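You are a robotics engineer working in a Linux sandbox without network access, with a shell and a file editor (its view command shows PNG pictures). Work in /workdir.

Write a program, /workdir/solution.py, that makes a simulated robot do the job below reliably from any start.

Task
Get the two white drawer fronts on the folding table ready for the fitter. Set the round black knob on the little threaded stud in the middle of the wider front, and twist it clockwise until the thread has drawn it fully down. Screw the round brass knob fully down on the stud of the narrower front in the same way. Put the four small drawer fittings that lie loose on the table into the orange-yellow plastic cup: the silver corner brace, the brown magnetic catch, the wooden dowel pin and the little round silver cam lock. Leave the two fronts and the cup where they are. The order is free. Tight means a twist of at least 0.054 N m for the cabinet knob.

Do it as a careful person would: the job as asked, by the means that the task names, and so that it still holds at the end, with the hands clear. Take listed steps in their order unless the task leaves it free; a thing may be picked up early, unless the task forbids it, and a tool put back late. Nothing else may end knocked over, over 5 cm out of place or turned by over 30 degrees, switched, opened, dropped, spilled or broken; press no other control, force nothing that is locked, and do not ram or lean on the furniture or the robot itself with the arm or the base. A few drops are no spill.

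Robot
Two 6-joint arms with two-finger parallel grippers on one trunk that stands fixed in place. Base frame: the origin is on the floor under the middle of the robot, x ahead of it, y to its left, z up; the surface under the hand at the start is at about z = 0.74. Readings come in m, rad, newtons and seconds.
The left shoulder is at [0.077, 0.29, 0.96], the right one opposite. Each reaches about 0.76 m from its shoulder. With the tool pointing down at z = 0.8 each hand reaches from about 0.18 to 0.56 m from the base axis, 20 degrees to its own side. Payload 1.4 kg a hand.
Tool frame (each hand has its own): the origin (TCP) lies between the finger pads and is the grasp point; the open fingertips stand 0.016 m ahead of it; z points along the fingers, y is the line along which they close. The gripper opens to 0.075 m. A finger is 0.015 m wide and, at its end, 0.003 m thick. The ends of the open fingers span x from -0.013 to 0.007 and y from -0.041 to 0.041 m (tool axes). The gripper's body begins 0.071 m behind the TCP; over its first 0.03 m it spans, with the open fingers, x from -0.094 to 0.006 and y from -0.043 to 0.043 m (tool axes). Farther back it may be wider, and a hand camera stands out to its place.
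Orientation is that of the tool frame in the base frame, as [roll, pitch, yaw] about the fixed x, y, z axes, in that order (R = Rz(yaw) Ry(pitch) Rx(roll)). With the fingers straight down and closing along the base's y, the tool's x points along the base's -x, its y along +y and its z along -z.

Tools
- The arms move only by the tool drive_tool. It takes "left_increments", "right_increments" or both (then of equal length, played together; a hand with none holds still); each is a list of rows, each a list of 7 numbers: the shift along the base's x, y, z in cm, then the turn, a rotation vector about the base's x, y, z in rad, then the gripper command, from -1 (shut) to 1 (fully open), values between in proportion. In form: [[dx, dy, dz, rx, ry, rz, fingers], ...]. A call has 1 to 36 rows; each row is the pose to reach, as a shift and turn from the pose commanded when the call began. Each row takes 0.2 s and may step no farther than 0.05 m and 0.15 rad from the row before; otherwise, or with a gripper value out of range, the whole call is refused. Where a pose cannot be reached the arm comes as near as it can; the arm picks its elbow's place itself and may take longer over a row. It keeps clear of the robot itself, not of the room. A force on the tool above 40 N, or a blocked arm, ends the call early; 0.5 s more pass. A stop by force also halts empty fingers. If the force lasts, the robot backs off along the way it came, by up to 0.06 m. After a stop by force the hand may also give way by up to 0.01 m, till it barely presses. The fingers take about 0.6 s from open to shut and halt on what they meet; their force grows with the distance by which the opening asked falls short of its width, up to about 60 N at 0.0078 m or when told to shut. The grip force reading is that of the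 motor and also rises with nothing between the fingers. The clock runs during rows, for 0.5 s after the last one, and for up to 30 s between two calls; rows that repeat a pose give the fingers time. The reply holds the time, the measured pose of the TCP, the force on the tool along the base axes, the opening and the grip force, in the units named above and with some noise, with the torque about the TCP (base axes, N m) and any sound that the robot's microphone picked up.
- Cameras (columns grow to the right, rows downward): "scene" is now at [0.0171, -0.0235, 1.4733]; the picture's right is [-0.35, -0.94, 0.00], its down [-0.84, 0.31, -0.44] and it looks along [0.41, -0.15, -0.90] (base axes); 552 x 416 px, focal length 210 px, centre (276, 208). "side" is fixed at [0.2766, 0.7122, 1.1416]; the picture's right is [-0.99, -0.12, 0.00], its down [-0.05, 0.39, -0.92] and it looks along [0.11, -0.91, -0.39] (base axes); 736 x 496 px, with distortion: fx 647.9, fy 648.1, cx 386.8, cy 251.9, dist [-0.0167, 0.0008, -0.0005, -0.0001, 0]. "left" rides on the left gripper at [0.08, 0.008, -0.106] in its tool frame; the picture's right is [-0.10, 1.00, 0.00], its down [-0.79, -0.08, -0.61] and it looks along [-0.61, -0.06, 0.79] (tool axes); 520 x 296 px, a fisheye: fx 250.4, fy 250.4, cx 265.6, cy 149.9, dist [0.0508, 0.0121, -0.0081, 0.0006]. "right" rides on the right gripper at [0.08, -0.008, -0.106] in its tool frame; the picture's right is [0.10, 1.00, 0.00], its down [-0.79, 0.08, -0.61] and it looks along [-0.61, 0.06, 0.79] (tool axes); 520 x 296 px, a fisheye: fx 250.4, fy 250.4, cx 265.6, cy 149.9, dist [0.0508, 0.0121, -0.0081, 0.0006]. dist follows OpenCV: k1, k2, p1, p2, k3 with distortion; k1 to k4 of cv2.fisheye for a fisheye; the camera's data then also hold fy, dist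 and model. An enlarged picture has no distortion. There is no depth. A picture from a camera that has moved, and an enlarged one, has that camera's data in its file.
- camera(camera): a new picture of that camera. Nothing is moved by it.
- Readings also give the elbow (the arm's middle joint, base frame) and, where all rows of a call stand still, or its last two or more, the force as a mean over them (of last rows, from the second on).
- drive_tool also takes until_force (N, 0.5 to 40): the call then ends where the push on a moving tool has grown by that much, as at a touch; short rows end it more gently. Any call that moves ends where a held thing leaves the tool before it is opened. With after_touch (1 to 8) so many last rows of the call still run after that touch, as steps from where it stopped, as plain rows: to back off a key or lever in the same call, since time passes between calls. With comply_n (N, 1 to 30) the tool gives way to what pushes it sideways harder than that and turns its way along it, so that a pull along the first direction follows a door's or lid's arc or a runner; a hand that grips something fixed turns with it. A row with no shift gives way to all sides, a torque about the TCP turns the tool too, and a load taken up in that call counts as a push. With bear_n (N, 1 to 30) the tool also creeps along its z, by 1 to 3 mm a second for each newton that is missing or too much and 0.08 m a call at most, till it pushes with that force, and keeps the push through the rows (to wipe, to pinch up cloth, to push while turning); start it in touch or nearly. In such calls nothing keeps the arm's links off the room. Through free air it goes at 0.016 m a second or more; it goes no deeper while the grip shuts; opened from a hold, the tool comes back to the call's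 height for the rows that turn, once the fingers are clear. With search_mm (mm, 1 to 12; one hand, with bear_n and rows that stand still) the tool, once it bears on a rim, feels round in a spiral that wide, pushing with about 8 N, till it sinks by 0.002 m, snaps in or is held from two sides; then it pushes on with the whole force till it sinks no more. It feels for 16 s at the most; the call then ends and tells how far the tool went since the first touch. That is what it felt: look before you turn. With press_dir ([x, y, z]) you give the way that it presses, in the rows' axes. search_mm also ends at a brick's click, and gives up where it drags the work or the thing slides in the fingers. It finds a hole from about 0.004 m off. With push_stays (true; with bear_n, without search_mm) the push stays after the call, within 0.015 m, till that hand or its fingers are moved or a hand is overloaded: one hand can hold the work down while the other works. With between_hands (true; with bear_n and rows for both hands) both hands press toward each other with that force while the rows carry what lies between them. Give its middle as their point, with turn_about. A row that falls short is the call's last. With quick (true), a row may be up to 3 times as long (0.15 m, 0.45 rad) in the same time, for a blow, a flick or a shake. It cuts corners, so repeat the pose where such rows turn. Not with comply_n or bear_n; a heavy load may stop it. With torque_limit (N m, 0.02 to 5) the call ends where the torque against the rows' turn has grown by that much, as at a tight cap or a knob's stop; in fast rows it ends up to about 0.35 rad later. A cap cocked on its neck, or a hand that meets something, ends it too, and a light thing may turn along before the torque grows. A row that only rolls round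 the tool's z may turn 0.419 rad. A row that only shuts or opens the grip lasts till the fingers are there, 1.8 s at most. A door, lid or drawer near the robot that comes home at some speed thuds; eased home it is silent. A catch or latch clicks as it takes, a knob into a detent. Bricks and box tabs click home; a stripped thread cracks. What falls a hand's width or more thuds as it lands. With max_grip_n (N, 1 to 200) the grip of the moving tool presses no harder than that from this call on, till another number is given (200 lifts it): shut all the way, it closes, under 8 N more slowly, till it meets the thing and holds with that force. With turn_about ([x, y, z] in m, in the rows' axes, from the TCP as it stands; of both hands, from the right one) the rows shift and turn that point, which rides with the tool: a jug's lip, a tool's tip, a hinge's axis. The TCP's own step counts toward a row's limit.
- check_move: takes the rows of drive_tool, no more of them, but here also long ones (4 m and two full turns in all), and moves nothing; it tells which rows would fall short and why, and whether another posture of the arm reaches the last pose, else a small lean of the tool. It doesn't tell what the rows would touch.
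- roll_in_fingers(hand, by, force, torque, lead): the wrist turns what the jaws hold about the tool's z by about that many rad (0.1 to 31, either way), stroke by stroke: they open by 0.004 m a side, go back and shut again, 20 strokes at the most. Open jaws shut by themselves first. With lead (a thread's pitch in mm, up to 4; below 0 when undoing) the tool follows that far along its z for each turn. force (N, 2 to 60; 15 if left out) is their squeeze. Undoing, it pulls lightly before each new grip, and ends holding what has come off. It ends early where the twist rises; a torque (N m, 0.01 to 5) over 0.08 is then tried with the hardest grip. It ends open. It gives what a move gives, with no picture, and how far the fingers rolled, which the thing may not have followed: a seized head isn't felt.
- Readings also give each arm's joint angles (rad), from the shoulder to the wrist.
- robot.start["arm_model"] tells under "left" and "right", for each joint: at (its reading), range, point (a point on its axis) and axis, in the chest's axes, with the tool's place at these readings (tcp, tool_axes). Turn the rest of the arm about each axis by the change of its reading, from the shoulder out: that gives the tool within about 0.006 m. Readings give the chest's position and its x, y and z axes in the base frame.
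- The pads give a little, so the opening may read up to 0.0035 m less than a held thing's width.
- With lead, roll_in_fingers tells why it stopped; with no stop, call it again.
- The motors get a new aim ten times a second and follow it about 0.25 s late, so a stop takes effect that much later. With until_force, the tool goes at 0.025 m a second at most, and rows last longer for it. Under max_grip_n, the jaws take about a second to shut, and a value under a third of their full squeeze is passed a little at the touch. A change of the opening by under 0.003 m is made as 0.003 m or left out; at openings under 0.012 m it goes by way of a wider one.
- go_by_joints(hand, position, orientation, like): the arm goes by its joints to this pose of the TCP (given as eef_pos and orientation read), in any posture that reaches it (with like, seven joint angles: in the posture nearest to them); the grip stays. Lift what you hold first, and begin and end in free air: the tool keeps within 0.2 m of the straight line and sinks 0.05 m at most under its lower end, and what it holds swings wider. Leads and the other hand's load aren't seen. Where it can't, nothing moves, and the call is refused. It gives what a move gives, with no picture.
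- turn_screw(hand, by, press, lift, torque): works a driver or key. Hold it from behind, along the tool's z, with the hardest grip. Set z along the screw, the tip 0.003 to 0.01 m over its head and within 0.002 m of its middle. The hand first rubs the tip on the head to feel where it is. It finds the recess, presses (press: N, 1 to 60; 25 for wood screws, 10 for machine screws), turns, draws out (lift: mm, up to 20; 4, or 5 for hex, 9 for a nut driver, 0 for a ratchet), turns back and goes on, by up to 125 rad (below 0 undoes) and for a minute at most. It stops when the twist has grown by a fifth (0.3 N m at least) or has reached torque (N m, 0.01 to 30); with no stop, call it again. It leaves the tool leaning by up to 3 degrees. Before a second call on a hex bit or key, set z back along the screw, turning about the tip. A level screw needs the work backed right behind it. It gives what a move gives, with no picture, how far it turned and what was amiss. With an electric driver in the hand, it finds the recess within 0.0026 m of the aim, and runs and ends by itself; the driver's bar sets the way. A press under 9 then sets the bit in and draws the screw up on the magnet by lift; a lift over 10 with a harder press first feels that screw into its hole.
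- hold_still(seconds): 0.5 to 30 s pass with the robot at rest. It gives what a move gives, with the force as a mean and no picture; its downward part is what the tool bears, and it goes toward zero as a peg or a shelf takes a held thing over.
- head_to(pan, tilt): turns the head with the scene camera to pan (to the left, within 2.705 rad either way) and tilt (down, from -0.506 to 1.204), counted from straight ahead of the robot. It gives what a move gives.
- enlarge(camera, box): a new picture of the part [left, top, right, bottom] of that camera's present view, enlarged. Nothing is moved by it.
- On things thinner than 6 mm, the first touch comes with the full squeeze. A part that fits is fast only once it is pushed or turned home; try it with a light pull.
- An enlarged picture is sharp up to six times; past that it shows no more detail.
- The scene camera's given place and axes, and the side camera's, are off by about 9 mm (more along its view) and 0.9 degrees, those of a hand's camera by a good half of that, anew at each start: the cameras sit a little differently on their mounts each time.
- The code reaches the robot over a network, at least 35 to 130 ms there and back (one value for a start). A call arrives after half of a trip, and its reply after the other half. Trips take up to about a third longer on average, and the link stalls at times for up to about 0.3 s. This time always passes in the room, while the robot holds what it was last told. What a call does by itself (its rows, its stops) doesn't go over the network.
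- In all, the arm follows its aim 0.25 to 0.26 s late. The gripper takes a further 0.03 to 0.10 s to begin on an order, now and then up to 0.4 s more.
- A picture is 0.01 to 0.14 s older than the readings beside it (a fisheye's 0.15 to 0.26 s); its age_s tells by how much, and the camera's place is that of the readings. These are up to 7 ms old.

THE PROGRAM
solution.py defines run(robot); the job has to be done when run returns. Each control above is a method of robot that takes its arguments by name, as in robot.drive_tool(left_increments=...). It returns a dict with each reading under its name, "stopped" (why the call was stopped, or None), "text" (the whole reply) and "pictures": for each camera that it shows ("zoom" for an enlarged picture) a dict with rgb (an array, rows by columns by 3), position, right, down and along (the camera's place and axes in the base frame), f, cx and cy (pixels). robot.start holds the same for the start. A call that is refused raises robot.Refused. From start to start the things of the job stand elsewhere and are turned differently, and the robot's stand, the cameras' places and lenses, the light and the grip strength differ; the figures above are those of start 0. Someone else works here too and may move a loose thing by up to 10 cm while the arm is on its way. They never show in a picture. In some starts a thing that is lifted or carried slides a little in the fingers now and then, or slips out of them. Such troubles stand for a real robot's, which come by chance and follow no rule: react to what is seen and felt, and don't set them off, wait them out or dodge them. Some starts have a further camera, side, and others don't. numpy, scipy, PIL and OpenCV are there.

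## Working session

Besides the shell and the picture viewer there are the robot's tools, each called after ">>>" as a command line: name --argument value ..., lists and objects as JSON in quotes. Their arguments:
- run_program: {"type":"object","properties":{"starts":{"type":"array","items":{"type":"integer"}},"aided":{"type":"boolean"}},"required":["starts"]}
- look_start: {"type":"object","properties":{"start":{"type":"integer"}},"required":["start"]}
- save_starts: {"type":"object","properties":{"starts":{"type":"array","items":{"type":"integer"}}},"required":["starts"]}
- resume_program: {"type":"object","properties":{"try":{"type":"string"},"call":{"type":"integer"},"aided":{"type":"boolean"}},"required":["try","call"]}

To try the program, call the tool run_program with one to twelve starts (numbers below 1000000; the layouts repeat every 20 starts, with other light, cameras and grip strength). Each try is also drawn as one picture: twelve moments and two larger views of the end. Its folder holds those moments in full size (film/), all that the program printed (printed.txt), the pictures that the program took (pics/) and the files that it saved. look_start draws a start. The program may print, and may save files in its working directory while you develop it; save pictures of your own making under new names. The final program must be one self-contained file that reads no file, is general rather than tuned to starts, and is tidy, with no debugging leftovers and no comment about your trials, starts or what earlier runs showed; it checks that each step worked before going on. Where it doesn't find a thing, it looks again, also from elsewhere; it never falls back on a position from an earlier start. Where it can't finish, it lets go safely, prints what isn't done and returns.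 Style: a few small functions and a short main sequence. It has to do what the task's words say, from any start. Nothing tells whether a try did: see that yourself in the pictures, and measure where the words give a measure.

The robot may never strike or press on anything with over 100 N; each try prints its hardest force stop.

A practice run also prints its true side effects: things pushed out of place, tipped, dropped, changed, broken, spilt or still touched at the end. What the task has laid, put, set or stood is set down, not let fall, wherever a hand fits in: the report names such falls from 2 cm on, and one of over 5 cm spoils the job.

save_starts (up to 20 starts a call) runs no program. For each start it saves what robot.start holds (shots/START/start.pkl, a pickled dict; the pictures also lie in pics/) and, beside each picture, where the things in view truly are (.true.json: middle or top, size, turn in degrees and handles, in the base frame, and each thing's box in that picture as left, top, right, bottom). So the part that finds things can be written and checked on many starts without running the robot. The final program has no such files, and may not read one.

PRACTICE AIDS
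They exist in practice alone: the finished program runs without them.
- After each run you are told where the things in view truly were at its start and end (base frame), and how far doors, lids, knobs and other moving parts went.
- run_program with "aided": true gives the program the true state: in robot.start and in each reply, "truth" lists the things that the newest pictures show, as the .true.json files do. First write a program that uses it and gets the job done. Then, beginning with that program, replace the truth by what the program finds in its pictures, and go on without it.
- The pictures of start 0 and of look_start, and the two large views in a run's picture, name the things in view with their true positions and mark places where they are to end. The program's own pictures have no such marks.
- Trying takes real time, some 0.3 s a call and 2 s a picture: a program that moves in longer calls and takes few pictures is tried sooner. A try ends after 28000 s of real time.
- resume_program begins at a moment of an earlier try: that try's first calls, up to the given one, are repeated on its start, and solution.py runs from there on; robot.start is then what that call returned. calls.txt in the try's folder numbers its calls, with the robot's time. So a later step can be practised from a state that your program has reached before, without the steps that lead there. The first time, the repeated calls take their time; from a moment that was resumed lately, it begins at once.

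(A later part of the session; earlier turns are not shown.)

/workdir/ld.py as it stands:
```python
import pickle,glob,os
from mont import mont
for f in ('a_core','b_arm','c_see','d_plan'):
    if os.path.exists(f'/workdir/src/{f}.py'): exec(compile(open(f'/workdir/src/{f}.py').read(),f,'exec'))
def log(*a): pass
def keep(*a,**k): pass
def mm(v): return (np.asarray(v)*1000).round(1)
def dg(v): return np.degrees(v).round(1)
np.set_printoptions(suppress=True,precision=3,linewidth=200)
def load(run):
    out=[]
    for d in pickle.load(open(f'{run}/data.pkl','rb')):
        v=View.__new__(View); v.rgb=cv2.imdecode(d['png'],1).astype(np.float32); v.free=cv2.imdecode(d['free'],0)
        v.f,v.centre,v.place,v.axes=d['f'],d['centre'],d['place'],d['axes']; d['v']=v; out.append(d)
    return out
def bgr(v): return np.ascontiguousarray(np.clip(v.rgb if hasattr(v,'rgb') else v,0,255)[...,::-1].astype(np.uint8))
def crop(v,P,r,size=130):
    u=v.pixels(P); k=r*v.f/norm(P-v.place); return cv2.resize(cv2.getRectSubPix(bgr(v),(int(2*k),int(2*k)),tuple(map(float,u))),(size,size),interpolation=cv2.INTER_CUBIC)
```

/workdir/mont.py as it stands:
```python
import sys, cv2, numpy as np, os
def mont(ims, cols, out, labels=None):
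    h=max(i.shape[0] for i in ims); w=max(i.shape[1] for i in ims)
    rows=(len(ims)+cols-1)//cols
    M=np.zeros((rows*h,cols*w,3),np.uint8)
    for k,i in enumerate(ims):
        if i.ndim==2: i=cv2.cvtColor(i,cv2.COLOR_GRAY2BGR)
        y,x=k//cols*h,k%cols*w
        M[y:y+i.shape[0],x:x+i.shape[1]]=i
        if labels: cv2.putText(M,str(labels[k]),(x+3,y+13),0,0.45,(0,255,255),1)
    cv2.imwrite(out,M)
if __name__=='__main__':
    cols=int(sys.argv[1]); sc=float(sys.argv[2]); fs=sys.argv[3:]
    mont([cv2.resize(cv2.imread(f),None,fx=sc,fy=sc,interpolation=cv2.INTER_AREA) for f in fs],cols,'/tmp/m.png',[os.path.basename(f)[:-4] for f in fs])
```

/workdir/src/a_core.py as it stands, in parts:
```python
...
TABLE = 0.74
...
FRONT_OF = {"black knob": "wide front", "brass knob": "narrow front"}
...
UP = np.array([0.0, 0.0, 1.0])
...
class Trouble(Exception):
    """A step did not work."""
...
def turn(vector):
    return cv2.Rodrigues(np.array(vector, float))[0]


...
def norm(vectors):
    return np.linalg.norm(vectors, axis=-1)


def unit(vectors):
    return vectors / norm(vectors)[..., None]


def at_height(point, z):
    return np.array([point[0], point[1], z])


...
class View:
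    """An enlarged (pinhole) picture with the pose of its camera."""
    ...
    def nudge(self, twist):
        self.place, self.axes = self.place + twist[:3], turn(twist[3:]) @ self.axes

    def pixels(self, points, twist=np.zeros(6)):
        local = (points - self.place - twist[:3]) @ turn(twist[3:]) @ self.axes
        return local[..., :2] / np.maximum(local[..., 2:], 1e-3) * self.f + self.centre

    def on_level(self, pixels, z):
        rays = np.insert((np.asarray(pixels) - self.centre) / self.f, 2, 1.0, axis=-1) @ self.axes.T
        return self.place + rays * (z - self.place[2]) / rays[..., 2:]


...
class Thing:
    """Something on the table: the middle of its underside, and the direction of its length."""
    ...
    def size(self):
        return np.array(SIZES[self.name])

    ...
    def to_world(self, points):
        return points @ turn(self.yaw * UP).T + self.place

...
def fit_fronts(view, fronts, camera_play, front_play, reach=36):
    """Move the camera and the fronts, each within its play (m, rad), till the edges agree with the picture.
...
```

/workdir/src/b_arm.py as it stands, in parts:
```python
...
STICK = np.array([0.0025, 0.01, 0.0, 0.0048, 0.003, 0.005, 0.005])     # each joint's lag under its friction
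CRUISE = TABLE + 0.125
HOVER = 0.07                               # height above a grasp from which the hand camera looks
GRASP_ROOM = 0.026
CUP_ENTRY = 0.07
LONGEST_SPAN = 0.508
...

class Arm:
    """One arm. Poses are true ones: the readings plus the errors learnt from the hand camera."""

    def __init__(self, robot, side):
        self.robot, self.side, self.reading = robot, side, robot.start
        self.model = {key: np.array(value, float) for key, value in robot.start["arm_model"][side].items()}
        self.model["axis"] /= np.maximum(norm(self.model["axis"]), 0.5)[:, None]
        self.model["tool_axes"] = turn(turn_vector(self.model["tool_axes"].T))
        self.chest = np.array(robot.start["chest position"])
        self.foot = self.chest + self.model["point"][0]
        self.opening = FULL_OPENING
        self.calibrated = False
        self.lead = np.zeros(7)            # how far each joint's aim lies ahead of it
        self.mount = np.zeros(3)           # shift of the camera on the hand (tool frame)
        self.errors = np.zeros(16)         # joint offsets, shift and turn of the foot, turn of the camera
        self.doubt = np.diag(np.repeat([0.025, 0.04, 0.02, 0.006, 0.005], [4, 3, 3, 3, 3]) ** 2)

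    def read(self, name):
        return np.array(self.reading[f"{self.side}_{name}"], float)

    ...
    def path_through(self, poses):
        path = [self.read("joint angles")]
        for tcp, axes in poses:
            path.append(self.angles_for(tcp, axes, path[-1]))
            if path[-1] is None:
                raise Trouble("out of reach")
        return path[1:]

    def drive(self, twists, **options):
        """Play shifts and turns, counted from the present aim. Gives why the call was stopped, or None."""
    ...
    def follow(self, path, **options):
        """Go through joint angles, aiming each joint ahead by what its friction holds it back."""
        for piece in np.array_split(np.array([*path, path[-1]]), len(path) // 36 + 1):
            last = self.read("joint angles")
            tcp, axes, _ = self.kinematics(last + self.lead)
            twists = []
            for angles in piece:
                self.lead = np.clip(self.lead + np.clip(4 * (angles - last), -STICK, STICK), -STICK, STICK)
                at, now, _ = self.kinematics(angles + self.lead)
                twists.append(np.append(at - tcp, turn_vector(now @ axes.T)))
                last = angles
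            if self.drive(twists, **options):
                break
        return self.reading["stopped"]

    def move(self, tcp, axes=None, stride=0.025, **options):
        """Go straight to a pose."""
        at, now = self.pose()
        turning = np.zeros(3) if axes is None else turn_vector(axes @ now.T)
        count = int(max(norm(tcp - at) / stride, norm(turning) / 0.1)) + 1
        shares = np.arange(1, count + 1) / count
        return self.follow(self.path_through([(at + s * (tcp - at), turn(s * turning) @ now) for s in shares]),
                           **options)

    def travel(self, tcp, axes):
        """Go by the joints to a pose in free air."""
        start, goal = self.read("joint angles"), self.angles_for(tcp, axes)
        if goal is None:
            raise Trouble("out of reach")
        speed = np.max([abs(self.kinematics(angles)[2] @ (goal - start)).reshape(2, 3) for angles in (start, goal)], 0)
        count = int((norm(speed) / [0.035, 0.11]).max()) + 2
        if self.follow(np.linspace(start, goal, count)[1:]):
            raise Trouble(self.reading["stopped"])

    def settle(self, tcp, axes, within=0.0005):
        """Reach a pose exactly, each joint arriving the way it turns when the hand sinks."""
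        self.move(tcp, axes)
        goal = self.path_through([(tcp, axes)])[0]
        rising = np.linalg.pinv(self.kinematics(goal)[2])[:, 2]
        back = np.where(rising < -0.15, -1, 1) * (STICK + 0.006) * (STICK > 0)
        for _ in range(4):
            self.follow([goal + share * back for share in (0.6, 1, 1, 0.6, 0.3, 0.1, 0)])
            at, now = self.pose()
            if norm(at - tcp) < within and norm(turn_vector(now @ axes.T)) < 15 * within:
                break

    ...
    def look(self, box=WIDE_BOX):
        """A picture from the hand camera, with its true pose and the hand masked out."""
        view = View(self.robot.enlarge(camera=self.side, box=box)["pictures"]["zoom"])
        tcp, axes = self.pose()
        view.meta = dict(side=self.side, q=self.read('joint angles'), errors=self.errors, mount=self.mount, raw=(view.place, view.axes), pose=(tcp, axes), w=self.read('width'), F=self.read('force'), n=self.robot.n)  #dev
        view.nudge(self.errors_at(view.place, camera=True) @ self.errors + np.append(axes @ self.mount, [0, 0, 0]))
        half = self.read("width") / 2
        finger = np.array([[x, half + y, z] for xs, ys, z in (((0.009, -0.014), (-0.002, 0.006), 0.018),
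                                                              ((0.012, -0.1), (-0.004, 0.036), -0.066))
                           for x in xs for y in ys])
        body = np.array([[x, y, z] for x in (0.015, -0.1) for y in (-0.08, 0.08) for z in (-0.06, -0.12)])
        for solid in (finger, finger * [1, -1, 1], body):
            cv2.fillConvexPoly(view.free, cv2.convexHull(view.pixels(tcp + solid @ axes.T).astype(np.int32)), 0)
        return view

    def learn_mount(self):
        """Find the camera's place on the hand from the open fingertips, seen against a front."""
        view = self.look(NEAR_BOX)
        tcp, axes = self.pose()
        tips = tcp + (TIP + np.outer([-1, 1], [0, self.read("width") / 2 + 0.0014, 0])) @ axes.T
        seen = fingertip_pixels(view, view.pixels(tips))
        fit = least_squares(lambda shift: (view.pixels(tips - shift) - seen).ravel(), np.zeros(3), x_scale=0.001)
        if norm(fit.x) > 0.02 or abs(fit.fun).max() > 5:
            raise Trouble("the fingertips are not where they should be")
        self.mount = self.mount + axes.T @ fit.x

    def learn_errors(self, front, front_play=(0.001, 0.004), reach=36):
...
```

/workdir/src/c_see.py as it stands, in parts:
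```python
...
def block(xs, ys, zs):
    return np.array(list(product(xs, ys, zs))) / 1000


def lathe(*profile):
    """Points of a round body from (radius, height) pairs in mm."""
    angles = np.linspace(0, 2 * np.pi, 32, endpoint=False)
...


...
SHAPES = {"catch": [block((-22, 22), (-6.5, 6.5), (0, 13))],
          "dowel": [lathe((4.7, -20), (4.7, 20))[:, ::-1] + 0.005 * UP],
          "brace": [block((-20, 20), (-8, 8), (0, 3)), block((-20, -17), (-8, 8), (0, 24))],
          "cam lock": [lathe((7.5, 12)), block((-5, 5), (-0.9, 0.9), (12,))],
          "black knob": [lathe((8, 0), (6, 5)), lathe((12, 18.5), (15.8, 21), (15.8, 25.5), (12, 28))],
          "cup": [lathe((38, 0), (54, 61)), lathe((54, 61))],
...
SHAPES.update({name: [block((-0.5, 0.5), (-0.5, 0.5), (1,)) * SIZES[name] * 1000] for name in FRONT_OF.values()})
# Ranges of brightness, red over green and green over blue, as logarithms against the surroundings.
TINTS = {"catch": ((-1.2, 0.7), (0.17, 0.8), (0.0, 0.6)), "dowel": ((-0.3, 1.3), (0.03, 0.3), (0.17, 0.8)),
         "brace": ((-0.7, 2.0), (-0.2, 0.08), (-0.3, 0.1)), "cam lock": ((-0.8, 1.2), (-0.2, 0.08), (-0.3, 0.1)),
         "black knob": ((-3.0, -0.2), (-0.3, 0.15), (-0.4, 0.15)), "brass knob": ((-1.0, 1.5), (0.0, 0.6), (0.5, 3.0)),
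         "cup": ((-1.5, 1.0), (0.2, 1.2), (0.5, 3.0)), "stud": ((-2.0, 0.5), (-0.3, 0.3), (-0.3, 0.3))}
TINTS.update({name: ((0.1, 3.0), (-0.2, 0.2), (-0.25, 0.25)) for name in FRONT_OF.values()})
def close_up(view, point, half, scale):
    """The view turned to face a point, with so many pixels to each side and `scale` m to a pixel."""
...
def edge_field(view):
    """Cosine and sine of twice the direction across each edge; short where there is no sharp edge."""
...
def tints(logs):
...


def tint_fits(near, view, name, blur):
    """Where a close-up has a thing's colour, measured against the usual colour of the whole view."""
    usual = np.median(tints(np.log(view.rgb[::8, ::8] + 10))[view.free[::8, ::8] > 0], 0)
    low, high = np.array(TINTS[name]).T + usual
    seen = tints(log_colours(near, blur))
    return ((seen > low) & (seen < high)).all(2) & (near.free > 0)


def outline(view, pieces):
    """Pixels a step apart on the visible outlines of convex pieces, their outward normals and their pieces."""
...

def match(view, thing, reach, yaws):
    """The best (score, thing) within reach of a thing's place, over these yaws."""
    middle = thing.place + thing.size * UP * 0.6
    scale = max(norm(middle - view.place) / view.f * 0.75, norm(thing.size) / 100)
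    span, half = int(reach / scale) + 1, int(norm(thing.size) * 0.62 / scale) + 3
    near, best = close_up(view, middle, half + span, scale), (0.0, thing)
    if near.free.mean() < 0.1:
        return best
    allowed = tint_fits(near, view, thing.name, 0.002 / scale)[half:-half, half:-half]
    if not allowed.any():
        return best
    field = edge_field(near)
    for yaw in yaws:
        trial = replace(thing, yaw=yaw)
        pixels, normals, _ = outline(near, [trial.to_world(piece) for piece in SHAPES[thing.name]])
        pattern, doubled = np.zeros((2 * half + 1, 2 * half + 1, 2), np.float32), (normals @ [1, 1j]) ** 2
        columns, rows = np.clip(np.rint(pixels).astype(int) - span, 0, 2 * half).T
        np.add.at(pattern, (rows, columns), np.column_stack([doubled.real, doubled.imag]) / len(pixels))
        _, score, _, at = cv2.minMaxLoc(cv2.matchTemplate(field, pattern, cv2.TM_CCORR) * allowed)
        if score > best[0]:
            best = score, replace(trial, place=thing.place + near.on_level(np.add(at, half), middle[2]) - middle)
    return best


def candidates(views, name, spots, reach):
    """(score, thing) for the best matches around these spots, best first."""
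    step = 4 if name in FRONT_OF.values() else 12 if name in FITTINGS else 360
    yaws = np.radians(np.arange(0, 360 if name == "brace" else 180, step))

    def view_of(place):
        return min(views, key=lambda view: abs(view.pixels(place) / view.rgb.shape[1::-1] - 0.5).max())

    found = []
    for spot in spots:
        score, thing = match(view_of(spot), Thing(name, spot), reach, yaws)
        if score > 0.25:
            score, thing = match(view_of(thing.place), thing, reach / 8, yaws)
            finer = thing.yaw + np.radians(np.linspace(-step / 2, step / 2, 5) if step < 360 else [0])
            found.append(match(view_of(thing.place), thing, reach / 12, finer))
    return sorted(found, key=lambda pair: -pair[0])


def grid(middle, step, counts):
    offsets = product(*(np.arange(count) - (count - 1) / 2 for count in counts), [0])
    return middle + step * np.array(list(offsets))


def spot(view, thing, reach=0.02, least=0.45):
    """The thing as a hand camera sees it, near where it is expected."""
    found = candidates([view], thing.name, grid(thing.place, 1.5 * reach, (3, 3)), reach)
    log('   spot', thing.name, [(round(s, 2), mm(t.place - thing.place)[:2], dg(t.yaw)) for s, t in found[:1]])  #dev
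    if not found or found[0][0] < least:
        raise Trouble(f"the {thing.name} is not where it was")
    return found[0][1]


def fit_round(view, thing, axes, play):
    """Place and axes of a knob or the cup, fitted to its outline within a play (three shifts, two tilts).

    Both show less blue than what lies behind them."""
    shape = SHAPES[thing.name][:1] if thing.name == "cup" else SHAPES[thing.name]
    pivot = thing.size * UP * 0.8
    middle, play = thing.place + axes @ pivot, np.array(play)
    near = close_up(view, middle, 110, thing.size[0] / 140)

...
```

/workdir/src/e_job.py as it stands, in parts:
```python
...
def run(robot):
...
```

View /tmp/m.png

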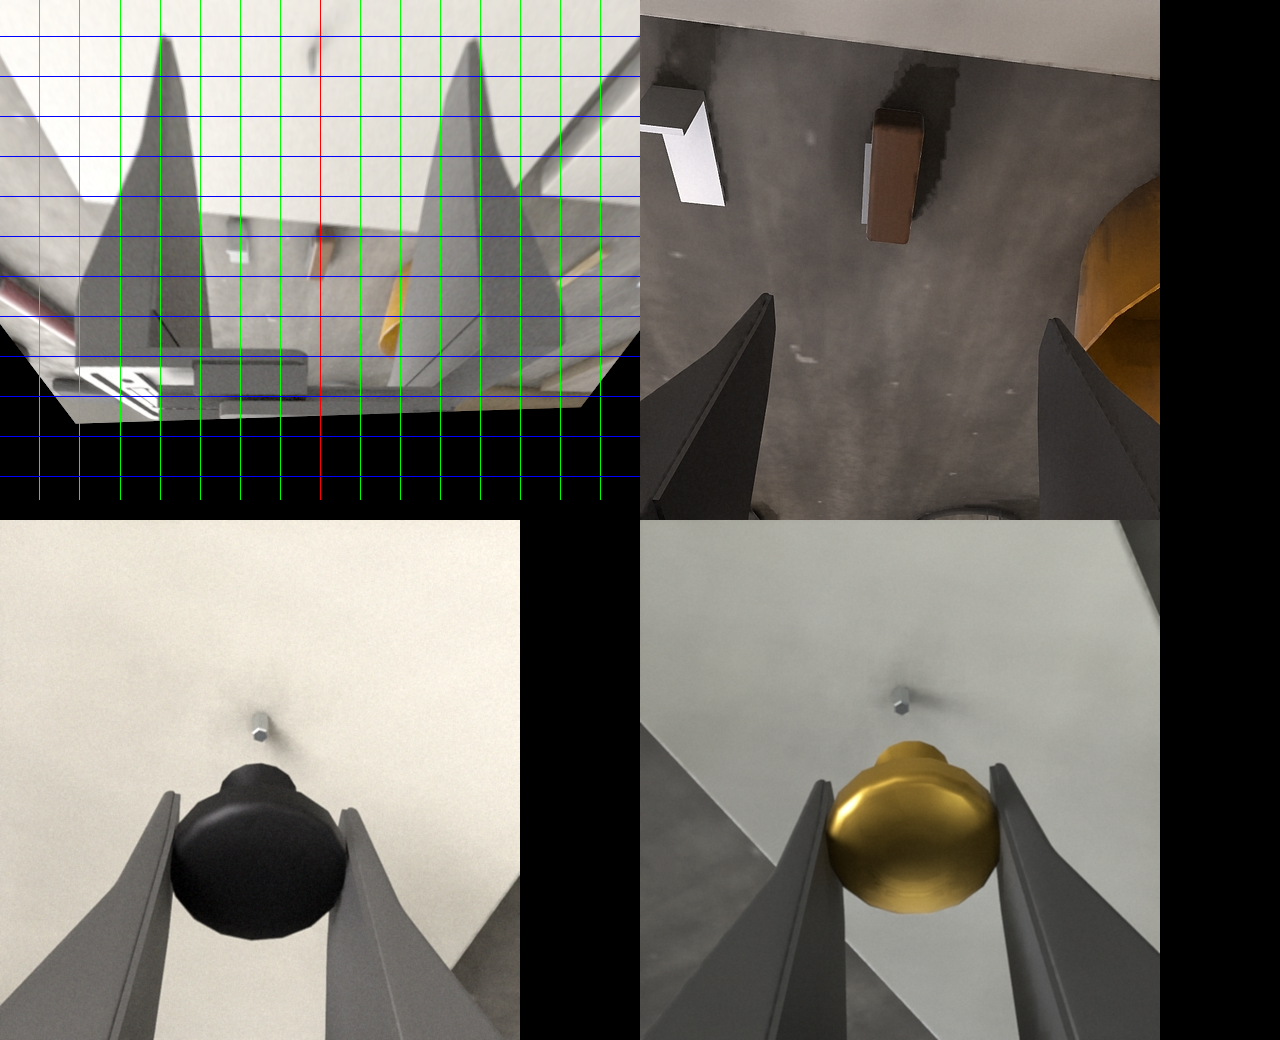

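```bash
cd /workdir; cat > t_v.py <<'E'
from ld import *
ims=[]
for r in sorted(glob.glob('runs/006*'))[:6]:
    D=load(r); W={n:Thing(n,*p) for n,p in D[0]['W'].items()}; v=[d for d in D if d['tag']=='side'][0]['v']
    k=W['brass knob']
    try:
        t=spot(v,k,0.02,0.2)
    except Trouble: t=k
    n=close_up(v,t.place+0.015*UP,200,0.00012); im=bgr(n)
    px,_,_=outline(n,[t.to_world(p) for p in SHAPES['brass knob']])
    for x in px[::6]: cv2.circle(im,tuple(int(round(a)) for a in x),1,(255,0,0),-1)
    ims.append(im)
mont(ims,3,'/tmp/m.png')
E
python3 t_v.py
```

```text
(no output)
```

View /tmp/m.png

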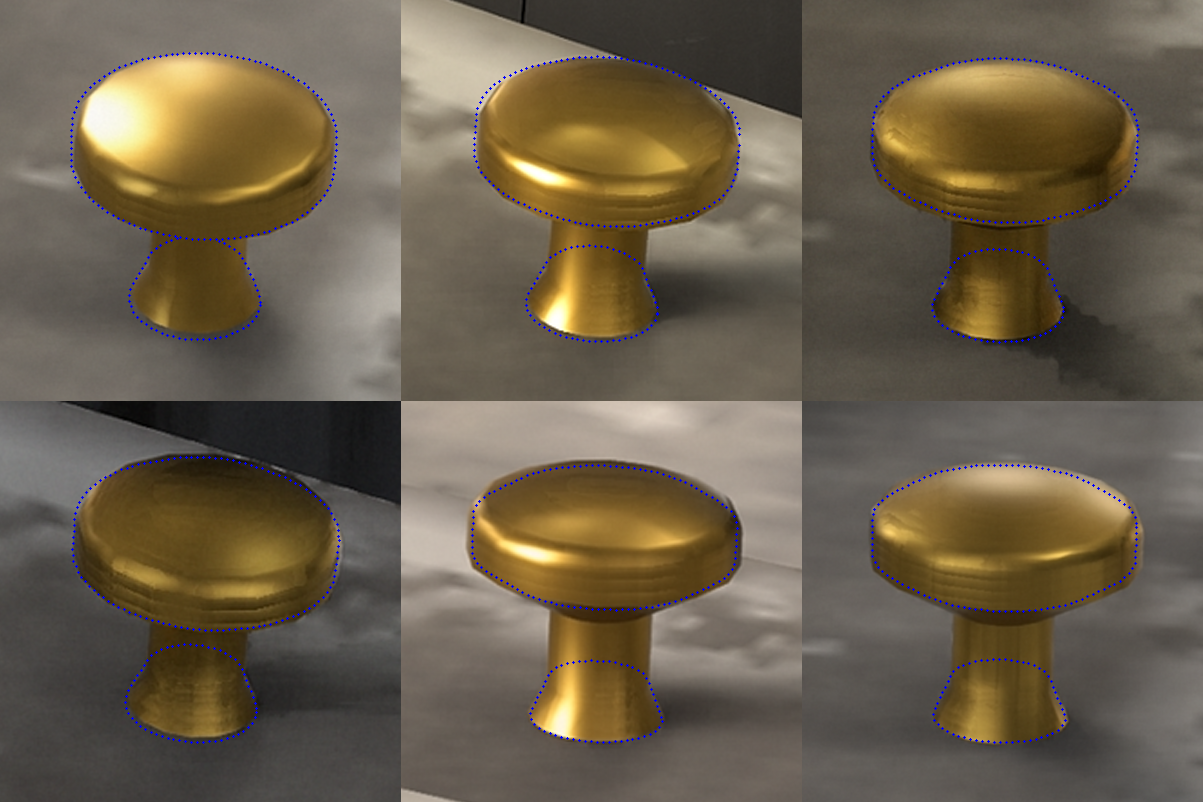

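```bash
cd /workdir; cat > t_knob.py <<'E'
from ld import *
V=[]
for r in sorted(glob.glob('runs/008*')):
    D=load(r)
    for a,d in zip(D,D[1:]):
        if d['tag']=='onstud':
            fn=a['front'][0]; F=Thing(*a['front']); 
            tw,_,(F,)=fit_fronts(a['v'],[F],(0.03,0.08),(0.0001,0.05),24)
            v=d['v']; v.place=a['v'].place.copy(); v.axes=a['v'].axes.copy(); v.nudge(tw)
            T=d['known']['deep drawer front' if fn=='wide front' else 'small drawer front']
            k=[t for t in d['truth'] if 'knob' in t['name'] and norm(np.array(t['centre'][:2])-T['centre'][:2])<0.01][0]
            V.append((v,Thing('black knob' if fn=='wide front' else 'brass knob',at_height(F.place,k['foot_top_z'][0]))))
def shape(p): return [lathe((p[0],0),(6,5)),lathe((p[1]-3.8,p[2]-2.5),(p[1],p[2]),(p[1],p[3]),(p[1]-3.8,p[3]+2.5))]
def errs(p):
    SHAPES['black knob']=SHAPES['brass knob']=shape(p); out=[]
    for v,k in V:
        f,A=fit_round(v,k,np.eye(3),(0.005,0.005,0.005,0.1,0.1))
        ahead=unit(at_height(v.place-k.place,0)); side=np.cross(UP,ahead)
        out.append([(f-k.place)@ahead*1000,(f-k.place)@side*1000,(f-k.place)[2]*1000,np.degrees(A[:,2]@ahead),np.degrees(A[:,2]@side)])
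    return np.array(out)
for p in ([8,15.8,21,25.5],[8,15.8,20,25.5],[8,15.6,20,25.5],[8,15.6,19.5,25.5],[8,15.6,20,26.5],[8,15.6,19,25],[8.3,15.7,20,25.5]):
    e=errs(p); print(p,e.mean(0),e.std(0),len(e))
E
python3 t_knob.py
```

```text
[8, 15.8, 21, 25.5] [-1.991 -0.102 -1.673  1.782  0.137] [1.102 0.522 0.343 0.186 0.31 ] 9
[8, 15.8, 20, 25.5] [-2.119 -0.102 -2.097  0.58   0.141] [1.081 0.531 0.345 0.128 0.299] 9
[8, 15.6, 20, 25.5] [-1.525 -0.104 -0.986  1.226  0.147] [1.08  0.53  0.324 0.123 0.306] 9
[8, 15.6, 19.5, 25.5] [-1.602 -0.1   -1.214  0.624  0.137] [1.065 0.531 0.319 0.106 0.299] 9
[8, 15.6, 20, 26.5] [-2.555 -0.123 -2.935  1.492  0.203] [1.028 0.579 0.308 0.172 0.384] 9
[8, 15.6, 19, 25] [-1.162 -0.095 -0.449 -0.089  0.125] [1.088 0.514 0.33  0.114 0.255] 9
[8.3, 15.7, 20, 25.5] [-2.4   -0.111 -1.889  1.821  0.166] [1.051 0.553 0.318 0.133 0.323] 9
```

```bash
cd /workdir; python3 - <<'E'
p='src/c_see.py'; s=open(p).read()
s=s.replace("lathe((12, 18.5), (15.8, 21), (15.8, 25.5), (12, 28))","lathe((11.7, 16.5), (15.5, 18.8), (15.5, 25), (11.7, 27.5))")
open(p,'w').write(s)
E
cat >> ld.py <<'E'
NOM={'wide front':(.41,-.16),'narrow front':(.4,.14),'cup':(.56,-.01),'catch':(.54,-.13),'brace':(.54,-.2),'dowel':(.53,.11),'cam lock':(.53,.18),'black knob':(.27,-.1),'brass knob':(.27,.08)}
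OFF={11:(.1,.05),12:(.1,.05),4:(.05,-.1),14:(.05,-.1),16:(-.05,-.1),19:(-.05,-.1),1:(.05,.05),7:(0,-.1),10:(0,-.05),13:(.05,-.05),17:(.05,-.05),15:(.05,0)}
def world(run):
    o=OFF.get(int(run.split('start')[1])%20,(0,0))
    return {n:Thing(n,at_height(np.add(p,o),TABLE),np.pi/2*('front' in n)) for n,p in NOM.items()}
def tiles_of(run,D):
    if '/006_' in run:
        W=world(run); tw,_,_=fit_fronts(D[0]['v'],[W['wide front'],W['narrow front']],(0.02,0.03),(1e-4,1e-4),24)
        vs=[d['v'] for d in D[1:5]]
        for v in vs: v.nudge(tw)
        return vs
    return [d['v'] for d in D if d['tag']=='tile'][:4]
def tint_at(v,P,r=2):
    usual = np.median(tints(np.log(v.rgb[::8, ::8] + 10))[v.free[::8, ::8] > 0], 0)
    u=v.pixels(P).round().astype(int)
    return np.median(tints(np.log(v.rgb[u[1]-r:u[1]+r+1,u[0]-r:u[0]+r+1]+10)).reshape(-1,3),0)-usual
E
cat > t_v.py <<'E'
from ld import *
TINTS['catch']=((-2,1.5),(0.05,1),(-0.1,0.6))
V=[]
for r in sorted(glob.glob('runs/00[68]*')):
    D=load(r); W=world(r); vs=tiles_of(r,D); P=W['catch'].place
    V.append((min(vs,key=lambda v: abs(v.pixels(P)/[552,416]-.5).max()),P))
    V+=[(d['v'],P) for d in D if d['tag']=='catch' and 'start16' not in r]
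for name,sh in {'old':[block((-22, 22), (-6.5, 6.5), (0, 13))],
   'body':[block((-22,22),(-5,8),(0,13))],
   'b+p':[block((-15,15),(-8,-5),(2,11)),block((-22,22),(-5,8),(0,13))],
   'b12+p':[block((-15,15),(-8,-5),(2,11)),block((-21.5,21.5),(-4.7,7.7),(0,12.5))],
   'b11+p':[block((-15,15),(-7.5,-5),(2,11)),block((-21,21),(-4.5,7.5),(0.5,12))],
   'b11':[block((-21,21),(-4.5,7.5),(0.5,12))],
   'top':[block((-15,15),(-7.5,-5),(2,11)),block((-21.5,21.5),(-4.7,7.7),(12.5,))],
   }.items():
    SHAPES['catch']=sh; out=[]
    for v,P in V:
        s,t=match(v,Thing('catch',P),0.02,[0]); s,t=match(v,t,0.004,np.radians([-3,0,3])); out.append(s)
        if name=='old': print(round(s,2),tint_at(v,t.place+0.008*UP))
    print(name,np.round(out,2),np.mean(out).round(3))
E
python3 t_v.py
```

```text
0.68 [-0.401  0.198  0.114]
0.74 [-0.365  0.231  0.149]
0.68 [-0.54   0.215  0.132]
0.68 [-0.371  0.252  0.195]
0.6 [-0.106  0.141  0.045]
0.58 [-0.252  0.166  0.072]
0.45 [-0.35   0.233  0.178]
0.59 [-0.141  0.139  0.045]
0.75 [-0.413  0.266  0.193]
0.55 [-0.334  0.167  0.081]
0.65 [-0.4    0.241  0.172]
0.6 [-0.292  0.157  0.069]
0.63 [-0.322  0.211  0.132]
0.61 [-0.194  0.15   0.057]
0.56 [-0.074  0.138  0.045]
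old [0.68 0.74 0.68 0.68 0.6  0.58 0.45 0.59 0.75 0.55 0.65 0.6  0.63 0.61 0.56] 0.624
body [0.68 0.75 0.69 0.7  0.6  0.57 0.46 0.58 0.75 0.56 0.65 0.58 0.63 0.59 0.57] 0.624
b+p [0.72 0.69 0.65 0.62 0.57 0.56 0.54 0.54 0.68 0.62 0.59 0.59 0.61 0.55 0.52] 0.604
b12+p [0.76 0.63 0.72 0.56 0.63 0.58 0.45 0.63 0.66 0.66 0.49 0.63 0.66 0.59 0.57] 0.617
b11+p [0.75 0.59 0.71 0.53 0.73 0.6  0.56 0.7  0.61 0.67 0.5  0.67 0.68 0.69 0.66] 0.644
b11 [0.77 0.59 0.71 0.58 0.69 0.6  0.46 0.68 0.64 0.64 0.43 0.66 0.7  0.66 0.62] 0.63
top [0.75 0.83 0.72 0.72 0.63 0.53 0.58 0.69 0.79 0.56 0.59 0.66 0.68 0.6  0.71] 0.669
```

```bash
cd /workdir; cp -r src src_old1; python3 - <<'E'
p='src/b_arm.py'; s=open(p).read()
def rep(a,b,cnt=1):
    global s
    assert a in s,a
    s=s.replace(a,b)
rep("""HOVER = 0.07                               # height above a grasp from which the hand camera looks
GRASP_ROOM = 0.026
""","""HOVER = 0.08                               # height above a grasp from which the hand camera looks
""")
rep("""class Arm:
""","""def eased(steps):
    \"\"\"Shares of a way that is so many full steps long, begun and ended gently.\"\"\"
    speeds = np.array([0.5, *np.ones(int(steps)), 0.55, 0.3, 0.12] if steps > 0.3 else [0.6, 0.4, 0])
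    return np.cumsum(speeds) / speeds.sum()


class Arm:
""")
rep("""        self.calibrated = False
""","""        self.load = None                   # the grasp with which it has taken something
        self.knows_mount = self.calibrated = False
""")
rep("""        self.errors = np.zeros(16)         # joint offsets, shift and turn of the foot, turn of the camera
        self.doubt = np.diag(np.repeat([0.025, 0.04, 0.02, 0.006, 0.005], [4, 3, 3, 3, 3]) ** 2)
""","""        self.errors, self.doubt = np.zeros(len(DOUBT)), DOUBT
""")
rep("""CRUISE =""","""# The errors of the readings: joint offsets, shift and turn of the foot, turn of the camera.
DOUBT = np.diag(np.repeat([0.025, 0.04, 0.02, 0.006, 0.005], [4, 3, 3, 3, 3]) ** 2)
CRUISE =""")
rep("np.array_split(np.array([*path, path[-1]]), len(path) // 36 + 1)","np.array_split(np.array(path), (len(path) - 1) // 36 + 1)")
rep("""        count = int(max(norm(tcp - at) / stride, norm(turning) / 0.1)) + 1
        shares = np.arange(1, count + 1) / count
        return self.follow(self.path_through([(at + s * (tcp - at), turn(s * turning) @ now) for s in shares]),
                           **options)
""","""        bend = abs(self.path_through([(tcp, turn(turning) @ now)])[0] - self.read("joint angles")).max()
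        shares = eased(max(norm(tcp - at) / stride, norm(turning) / 0.1, bend / 0.1))
        if self.follow(self.path_through([(at + s * (tcp - at), turn(s * turning) @ now) for s in shares])):
            raise Trouble(self.reading["stopped"])

    def bear(self, depth):
        \"\"\"Lower the aim, so that the soft arm presses on what it touches; below 0 it eases or pulls.\"\"\"
        self.drive([np.append(-share * depth * UP, [0, 0, 0]) for share in (0.5, 1, 1)])
""")
rep("def move(self, tcp, axes=None, stride=0.025, **options):","def move(self, tcp, axes=None, stride=0.025):")
rep("""        count = int((norm(speed) / [0.035, 0.11]).max()) + 2
        if self.follow(np.linspace(start, goal, count)[1:]):
""","""        if self.follow(start + np.outer(eased((norm(speed) / [0.033, 0.11]).max()), goal - start)):
""")
rep("(0.6, 1, 1, 0.6, 0.3, 0.1, 0)]","(0.6, 1, 1, 0.6, 0.3, 0.1, 0, 0)]")
rep("""        view = View(self.robot.enlarge(camera=self.side, box=box)["pictures"]["zoom"])
""","""        self.reading = self.robot.hold_still(seconds=0.5)
        view = View(self.robot.enlarge(camera=self.side, box=box)["pictures"]["zoom"])
""")
rep("""        self.mount = self.mount + axes.T @ fit.x
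""","""        self.mount, self.knows_mount = self.mount + axes.T @ fit.x, True
""")
rep("""        finger = np.array([[x, half + y, z] for xs, ys, z in (((0.009, -0.014), (-0.002, 0.006), 0.018),
                                                              ((0.012, -0.1), (-0.004, 0.036), -0.066))""","""        finger = np.array([[x, half + y, z] for xs, ys, z in (((0.009, -0.014), (-0.002, 0.006), 0.018),
                                                              ((0.012, -0.1), (-0.004, 0.033), -0.06))""")
open(p,'w').write(s)

p='src/c_see.py'; s=open(p).read()
rep('''TINTS = {"catch": ((-1.2, 0.7), (0.17, 0.8), (0.0, 0.6)), "dowel": ((-0.3, 1.3), (0.03, 0.3), (0.17, 0.8)),
         "brace": ((-0.7, 2.0), (-0.2, 0.08), (-0.3, 0.1)), "cam lock": ((-0.8, 1.2), (-0.2, 0.08), (-0.3, 0.1)),
         "black knob": ((-3.0, -0.2), (-0.3, 0.15), (-0.4, 0.15)), "brass knob": ((-1.0, 1.5), (0.0, 0.6), (0.5, 3.0)),
         "cup": ((-1.5, 1.0), (0.2, 1.2), (0.5, 3.0)), "stud": ((-2.0, 0.5), (-0.3, 0.3), (-0.3, 0.3))}''',
'''TINTS = {"catch": ((-2.0, 0.7), (0.08, 0.6), (-0.05, 0.45)), "dowel": ((-1.2, 1.3), (0.0, 0.3), (0.12, 0.6)),
         "brace": ((-1.7, 2.0), (-0.25, 0.08), (-0.35, 0.1)), "cam lock": ((-1.7, 1.5), (-0.25, 0.08), (-0.35, 0.1)),
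         "black knob": ((-3.5, -0.2), (-0.3, 0.15), (-0.4, 0.15)), "brass knob": ((-2.5, 1.5), (0.0, 0.6), (0.3, 3.0)),
         "cup": ((-2.5, 1.0), (0.2, 1.2), (0.5, 3.0)), "stud": ((-2.0, 0.5), (-0.3, 0.3), (-0.3, 0.3))}''')
rep("""    usual = np.median(tints(np.log(view.rgb[::8, ::8] + 10))[view.free[::8, ::8] > 0], 0)""","""    usual = np.median(tints(np.log(view.rgb[::16, ::16] + 10))[view.free[::16, ::16] > 0], 0)""")
a=s.index("def candidates("); b=s.index("def grid(")
s=s[:a]+'''def best_view(views, place):
    return min(views, key=lambda view: abs(view.pixels(place) / view.rgb.shape[1::-1] - 0.5).max())


def refine(views, thing, reach, swing):
    """The best (score, thing) close to a thing's place and yaw."""
    for share in (1, 0.3):
        yaws = thing.yaw + share * swing * np.linspace(-1, 1, 7 if swing else 1)
        score, thing = match(best_view(views, thing.place), thing, share * reach, yaws)
    return score, thing


def candidates(views, name, spots, reach, count=1):
    """(score, thing) for the best matches around these spots, best first."""
    step = np.radians(YAW_STEPS.get(name, 0))
    yaws = np.arange(0, np.pi * (2 if name == "brace" else 1), step) if step else [0]
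    found = [match(best_view(views, spot), Thing(name, spot), reach, yaws) for spot in spots]
    found.sort(key=lambda pair: -pair[0])
    found = [refine(views, thing, reach / 6, step) for score, thing in found[:count + 1] if score > 0.2]
    return sorted(found, key=lambda pair: -pair[0])[:count]


'''+s[b:]
rep("""# Ranges of brightness""","""YAW_STEPS = {"wide front": 6, "narrow front": 6, "catch": 12, "dowel": 12, "brace": 12, "cam lock": 60}
# Ranges of brightness""")
a=s.index("def spot("); b=s.index("def fit_round(")
s=s[:a]+'''def spot(view, thing, reach=0.025, least=0.42):
    """The thing as a hand camera sees it, near where it is expected."""
    found = candidates([view], thing.name, [thing.place], reach)
    log('   spot', thing.name, [(round(s, 2), mm(t.place - thing.place)[:2], dg(t.yaw)) for s, t in found[:1]])  #dev
    if not found or found[0][0] < least:
        raise Trouble(f"the {thing.name} is not where it was")
    return found[0][1]


'''+s[b:]
open(p,'w').write(s)
E
cat > t_det.py <<'E'
from ld import *
import time,sys
R={}
for run in sorted(glob.glob(sys.argv[1] if len(sys.argv)>1 else 'runs/00[68]*')):
    D=load(run); W=world(run); vs=tiles_of(run,D)
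    mid=(W['wide front'].place+W['narrow front'].place)/2
    t=time.time(); s=''
    v=D[0]['v']; m=v.on_level(v.centre,TABLE)
    for n in FRONT_OF.values():
        c=candidates([v],n,grid(m,0.16,(3,5)),0.09); s+=f" {c[0][0]:.2f} {mm(c[0][1].place-W[n].place)[:2]} {dg(c[0][1].yaw)}"
    R.setdefault('fronts',[]).append(s+f' {time.time()-t:.1f}s')
    for n in ('cam lock','brace','catch','dowel','black knob','brass knob','cup'):
        t=time.time(); s=''
        for tag,c in [('S',candidates(vs,n,grid(mid+[0.04,0,0],0.09,(7,9)),0.05,6))]+[('H',candidates([d['v']],n,[W[n].place],0.025)) for d in D if d['tag']==n and n!='cup'][:2]:
            tr=[x for x in c if norm(x[1].place-W[n].place)<0.02]; fa=[x for x in c if norm(x[1].place-W[n].place)>=0.02]
            s+=f" {tag} "+(f"{tr[0][0]:.2f} ({np.degrees(tr[0][1].yaw):.0f})" if tr else 'none')+(f" f{fa[0][0]:.2f}@{fa[0][1].place[0]-W['cup'].place[0]+.56:.2f},{fa[0][1].place[1]-W['cup'].place[1]-.01:.2f}" if fa else '')
        R.setdefault(n,[]).append(s+f' {time.time()-t:.1f}s')
for n in R: print(n); print('\n'.join(R[n]))
E
python3 t_det.py
```

```text
fronts
 0.90 [ -3.4 -10.5] 89.4 0.89 [ -0.8 -14.1] 89.4 3.9s
 0.88 [ 8.5 -5.9] 90.6 0.91 [10.  -2.2] 90.0 4.0s
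 0.84 [-15.1 -13.1] 89.4 0.94 [-13.2 -13.2] 90.0 3.6s
 0.94 [-14.6  -2.4] 90.0 0.90 [-14.4  -3.7] 89.4 3.3s
 0.89 [ 7.6 24.9] 90.0 0.90 [ 6.4 23.9] 90.0 3.3s
 0.90 [-0.1 -9.2] 90.6 0.90 [-0.1 -7.4] 90.0 4.3s
 0.90 [-12.6  17.4] 89.4 0.91 [-6.6 14.8] 89.4 3.5s
 0.87 [10.5 -8.2] 90.6 0.89 [ 8.9 -1.8] 89.4 3.6s
 0.80 [-12.8 -13.9] 90.0 0.93 [-12.5 -11.1] 90.0 4.2s
 0.88 [ 5.7 26.7] 90.0 0.93 [ 8.3 23.6] 90.0 4.4s
cam lock
 S 0.75 (0) f0.56@0.51,-0.13 H 0.90 (0) 2.1s
 S 0.83 (6) f0.52@0.51,-0.20 H none f0.69@0.56,0.18 1.7s
 S 0.86 (0) f0.38@0.51,-0.20 H 0.88 (0) 1.8s
 S 0.76 (6) f0.42@0.51,-0.20 H 0.89 (0) 1.5s
 S 0.81 (0) f0.39@0.20,0.40 H 0.90 (0) 1.6s
 S 0.79 (0) f0.37@0.51,-0.13 H 0.88 (0) 1.6s
 S 0.78 (0) f0.39@0.51,-0.12 H 0.90 (0) H 0.88 (0) 1.4s
 S 0.80 (6) f0.52@0.51,-0.20 H 0.89 (0) H 0.46 (0) 1.5s
 S 0.83 (0) f0.37@0.50,-0.20 H 0.88 (0) H 0.90 (0) 2.3s
 S 0.84 (0) f0.39@0.53,-0.19 H 0.86 (0) H none f0.67@0.54,0.20 2.1s
brace
 S 0.71 (0) f0.51@0.41,-0.01 H 0.62 (-1) 13.2s
 S 0.63 (0) f0.49@0.43,-0.01 H 0.57 (-1) 11.0s
 S 0.72 (1) f0.51@0.40,-0.01 H 0.63 (0) 12.9s
 S 0.69 (1) f0.51@0.41,-0.01 H 0.70 (0) 10.9s
 S 0.69 (0) f0.48@0.34,-0.04 H 0.58 (0) 12.4s
 S 0.67 (1) f0.54@0.42,-0.01 H 0.64 (0) 12.1s
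 S 0.68 (1) f0.52@0.41,-0.01 H 0.69 (-1) H 0.70 (0) 9.6s
 S 0.64 (0) f0.53@0.43,-0.01 12.1s
 S 0.68 (0) f0.51@0.36,-0.02 H 0.69 (-1) H 0.73 (0) 15.3s
 S 0.70 (1) f0.48@0.35,-0.03 H 0.61 (0) H 0.64 (0) 11.8s
catch
 S 0.71 (2) f0.48@0.53,0.11 H 0.75 (-1) 2.9s
 S 0.68 (1) f0.51@0.52,0.33 H 0.71 (-2) 2.3s
 S 0.61 (0) f0.53@0.53,0.11 H none 2.7s
 S 0.57 (-1) f0.51@0.53,0.11 H 0.48 (-1) 3.0s
 S 0.60 (-1) f0.51@0.52,0.33 H 0.76 (0) 2.8s
 S 0.52 (1) f0.42@0.53,0.11 H 0.64 (0) 2.5s
 S 0.59 (-2) f0.46@0.52,0.33 1.8s
 S 0.68 (-2) f0.50@0.52,0.32 2.8s
 S 0.62 (-2) f0.55@0.52,0.10 2.5s
 S 0.56 (-1) f0.50@0.53,0.12 1.9s
dowel
 S 0.85 (1) f0.57@0.53,0.33 H 0.81 (0) 2.1s
 S 0.79 (0) f0.57@0.62,0.31 H none f0.69@0.55,0.10 2.0s
 S 0.79 (2) f0.70@0.53,0.33 H 0.69 (0) 2.4s
 S 0.83 (1) f0.69@0.52,0.39 H 0.73 (0) 2.3s
 S 0.86 (0) f0.57@0.52,0.39 H 0.81 (0) 2.3s
 S 0.74 (1) f0.60@0.52,0.38 H 0.80 (1) 2.0s
 S 0.80 (3) f0.63@0.52,0.38 H 0.79 (0) H none 1.7s
 S 0.81 (1) f0.49@0.53,0.33 H 0.77 (-1) H 0.67 (-1) 2.6s
 S 0.72 (-1) f0.72@0.52,0.38 H 0.66 (-1) H 0.59 (0) 2.5s
 S 0.82 (0) f0.53@0.53,0.33 H 0.81 (1) H 0.68 (0) 2.1s
black knob
 S 0.86 (0) f0.24@0.18,-0.13 H 0.94 (0) H 0.89 (0) 2.0s
 S 0.82 (0) f0.25@0.19,-0.33 H 0.85 (0) H 0.83 (0) 1.4s
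 S 0.76 (0) f0.33@0.52,-0.12 H 0.89 (0) H 0.79 (0) 1.7s
 S 0.74 (0) f0.28@0.31,-0.27 H 0.92 (0) H 0.82 (0) 1.5s
 S 0.81 (0) f0.30@0.53,-0.13 H 0.84 (0) H 0.80 (0) 1.6s
 S 0.78 (0) f0.29@0.77,-0.44 H 0.87 (0) H 0.79 (0) 1.4s
 S 0.79 (0) f0.31@0.51,-0.12 1.0s
 S 0.83 (0) f0.26@0.19,-0.33 1.5s
 S 0.81 (0) f0.34@0.51,-0.14 H 0.80 (0) H 0.71 (0) 1.7s
 S 0.81 (0) f0.31@0.48,-0.44 H 0.76 (0) H 0.80 (0) 1.4s
brass knob
 S 0.83 (0) f0.24@0.58,-0.05 H 0.90 (0) H 0.87 (0) 1.1s
 S 0.77 (0) f0.26@0.59,-0.05 H 0.84 (0) H 0.84 (0) 0.8s
 S 0.81 (0) f0.20@0.55,-0.03 H 0.83 (0) H 0.80 (0) 1.0s
 S 0.80 (0) f0.24@0.69,0.14 H 0.85 (0) H 0.78 (0) 0.7s
 S 0.83 (0) f0.25@0.57,-0.05 H 0.86 (0) H 0.81 (0) 0.9s
 S 0.79 (0) f0.21@0.57,-0.04 H 0.87 (0) H 0.78 (0) 0.8s
 S 0.84 (0) f0.22@0.55,-0.03 0.5s
 S 0.80 (0) f0.28@0.59,-0.05 0.8s
 S 0.79 (0) f0.23@0.55,0.00 H 0.82 (0) H 0.79 (0) 1.0s
 S 0.81 (0) f0.25@0.57,-0.04 H 0.85 (0) H 0.82 (0) 0.9s
cup
 S 0.78 (0) 0.5s
 S 0.82 (0) 0.5s
 S 0.83 (0) f0.23@0.27,0.07 0.5s
 S 0.75 (0) 0.4s
 S 0.82 (0) 0.5s
 S 0.81 (0) 0.4s
 S 0.83 (0) f0.19@0.26,0.08 0.4s
 S 0.80 (0) 0.5s
 S 0.63 (0) f0.21@0.26,0.07 0.4s
 S 0.81 (0) 0.4s
```

```bash
cd /workdir; python3 - <<'E'
p='src/c_see.py'; s=open(p).read()
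def rep(a,b,cnt=1):
    global s
    assert a in s,a
    s=s.replace(a,b)
a=s.index("def match("); b=s.index("def best_view(")
s=s[:a]+'''def stencil(view, thing, half, middle, stretch):
    """The edge field that a thing should give; with a stretch, edges that run on past its ends count against it."""
    pieces = SHAPES[thing.name]
    layers = [(1, pieces), (1, pieces[:1]), (-1, [pieces[0] * [stretch, 1, 1]])]
    pattern = np.zeros((2 * half + 1, 2 * half + 1), complex)
    for sign, layer in layers[:3 if stretch > 1 else 1]:
        pixels, normals, _ = outline(view, [thing.to_world(piece) for piece in layer])
        columns, rows = np.clip(np.rint(pixels - middle).astype(int) + half, 0, 2 * half).T
        np.add.at(pattern, (rows, columns), sign * (normals @ [1, 1j]) ** 2)
        if layer is pieces:
            length = len(pixels) * (1.1 if stretch > 1 else 1)
    return np.dstack([pattern.real, pattern.imag]).astype(np.float32) / length


def match(view, thing, reach, yaws, stretch=1.0):
    """The best (score, thing) within reach of a thing's place, over these yaws."""
    middle = thing.place + thing.size * UP * 0.6
    scale = max(norm(middle - view.place) / view.f * 0.75, norm(thing.size) / 100)
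    span, half = int(reach / scale) + 1, int(norm(thing.size) * 0.62 * stretch / scale) + 3
    near, best = close_up(view, middle, half + span, scale), (0.0, thing)
    if near.free.mean() < 0.1:
        return best
    allowed = tint_fits(near, view, thing.name, 0.002 / scale)[half:-half, half:-half]
    if not allowed.any():
        return best
    field = edge_field(near)
    for yaw in yaws:
        trial = replace(thing, yaw=yaw)
        pattern = stencil(near, trial, half, near.centre, stretch)
        _, score, _, at = cv2.minMaxLoc(cv2.matchTemplate(field, pattern, cv2.TM_CCORR) * allowed)
        if score > best[0]:
            best = score, replace(trial, place=thing.place + near.on_level(np.add(at, half), middle[2]) - middle)
    return best


'''+s[b:]
rep('''    for share in (1, 0.3):
        yaws = thing.yaw + share * swing * np.linspace(-1, 1, 7 if swing else 1)
        score, thing = match(best_view(views, thing.place), thing, share * reach, yaws)''','''    stretch = 1.6 if thing.size[0] > 2.4 * thing.size[1] else 1.0
    for share in (1, 0.3):
        yaws = thing.yaw + share * swing * np.linspace(-1, 1, 7 if swing else 1)
        score, thing = match(best_view(views, thing.place), thing, share * reach, yaws, stretch)''')
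rep('"catch": ((-2.0, 0.7), (0.08, 0.6), (-0.05, 0.45))','"catch": ((-2.0, 0.7), (0.08, 0.6), (-0.05, 0.3))')
rep("found[:count + 1]","found[:count + 2]")
open(p,'w').write(s)
E
python3 t_det.py | sed -n '/^brace/,/^black/p'
```

```text
brace
 S 0.70 (0) f0.46@0.52,-0.14 H 0.73 (0) 14.3s
 S 0.66 (0) f0.51@0.33,-0.04 H 0.70 (-1) 9.2s
 S 0.79 (1) f0.58@0.55,-0.14 H 0.75 (0) 10.5s
 S 0.73 (1) f0.45@0.48,-0.03 H 0.77 (0) 10.4s
 S 0.67 (0) f0.58@0.55,-0.14 H 0.73 (0) 9.0s
 S 0.69 (0) f0.42@0.49,-0.03 H 0.73 (0) 9.0s
 S 0.64 (0) f0.45@0.53,0.12 H 0.75 (0) H 0.76 (0) 7.9s
 S 0.67 (1) f0.54@0.77,-0.43 10.4s
 S 0.71 (0) f0.55@0.54,-0.14 H 0.81 (-1) H 0.83 (0) 16.2s
 S 0.67 (1) f0.57@0.55,-0.13 H 0.70 (0) H 0.77 (0) 13.8s
catch
 S 0.91 (3) f0.54@0.53,0.11 H 0.85 (4) 2.4s
 S 0.83 (4) f0.58@0.52,0.33 H 0.96 (-3) 1.9s
 S 0.72 (1) f0.58@0.53,0.11 H none 2.2s
 S 0.64 (-2) f0.59@0.53,0.11 H 0.57 (-2) 2.1s
 S 0.71 (4) f0.55@0.53,0.11 H 0.87 (-1) 2.4s
 S 0.65 (0) f0.52@0.53,0.11 H 0.81 (0) 2.7s
 S 0.69 (4) f0.53@0.52,0.33 1.5s
 S 0.80 (0) f0.57@0.52,0.32 2.0s
 S 0.66 (0) f0.58@0.52,0.10 2.7s
 S 0.68 (2) f0.57@0.53,0.12 2.4s
dowel
 S 1.03 (1) f0.59@0.53,0.32 H 0.94 (-1) 2.0s
 S 0.93 (2) f0.62@0.54,-0.13 H none f0.75@0.55,0.11 1.7s
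 S 0.95 (1) f0.65@0.53,0.32 H 0.76 (0) 2.6s
 S 0.99 (2) f0.48@0.52,0.39 H 0.83 (0) 1.7s
 S 1.04 (0) f0.47@0.53,-0.12 H 0.99 (0) 1.9s
 S 0.85 (1) f0.46@0.78,0.33 H 0.95 (1) 1.8s
 S 0.99 (4) f0.47@0.52,0.38 H 0.88 (0) H none 1.5s
 S 0.95 (1) f0.60@0.54,-0.13 H 0.89 (0) H 0.74 (0) 2.1s
 S 0.86 (-1) f0.71@0.52,0.32 H 0.77 (0) H 0.72 (0) 3.0s
 S 0.99 (2) f0.62@0.53,0.33 H 1.00 (1) H 0.80 (0) 2.2s
black knob
```

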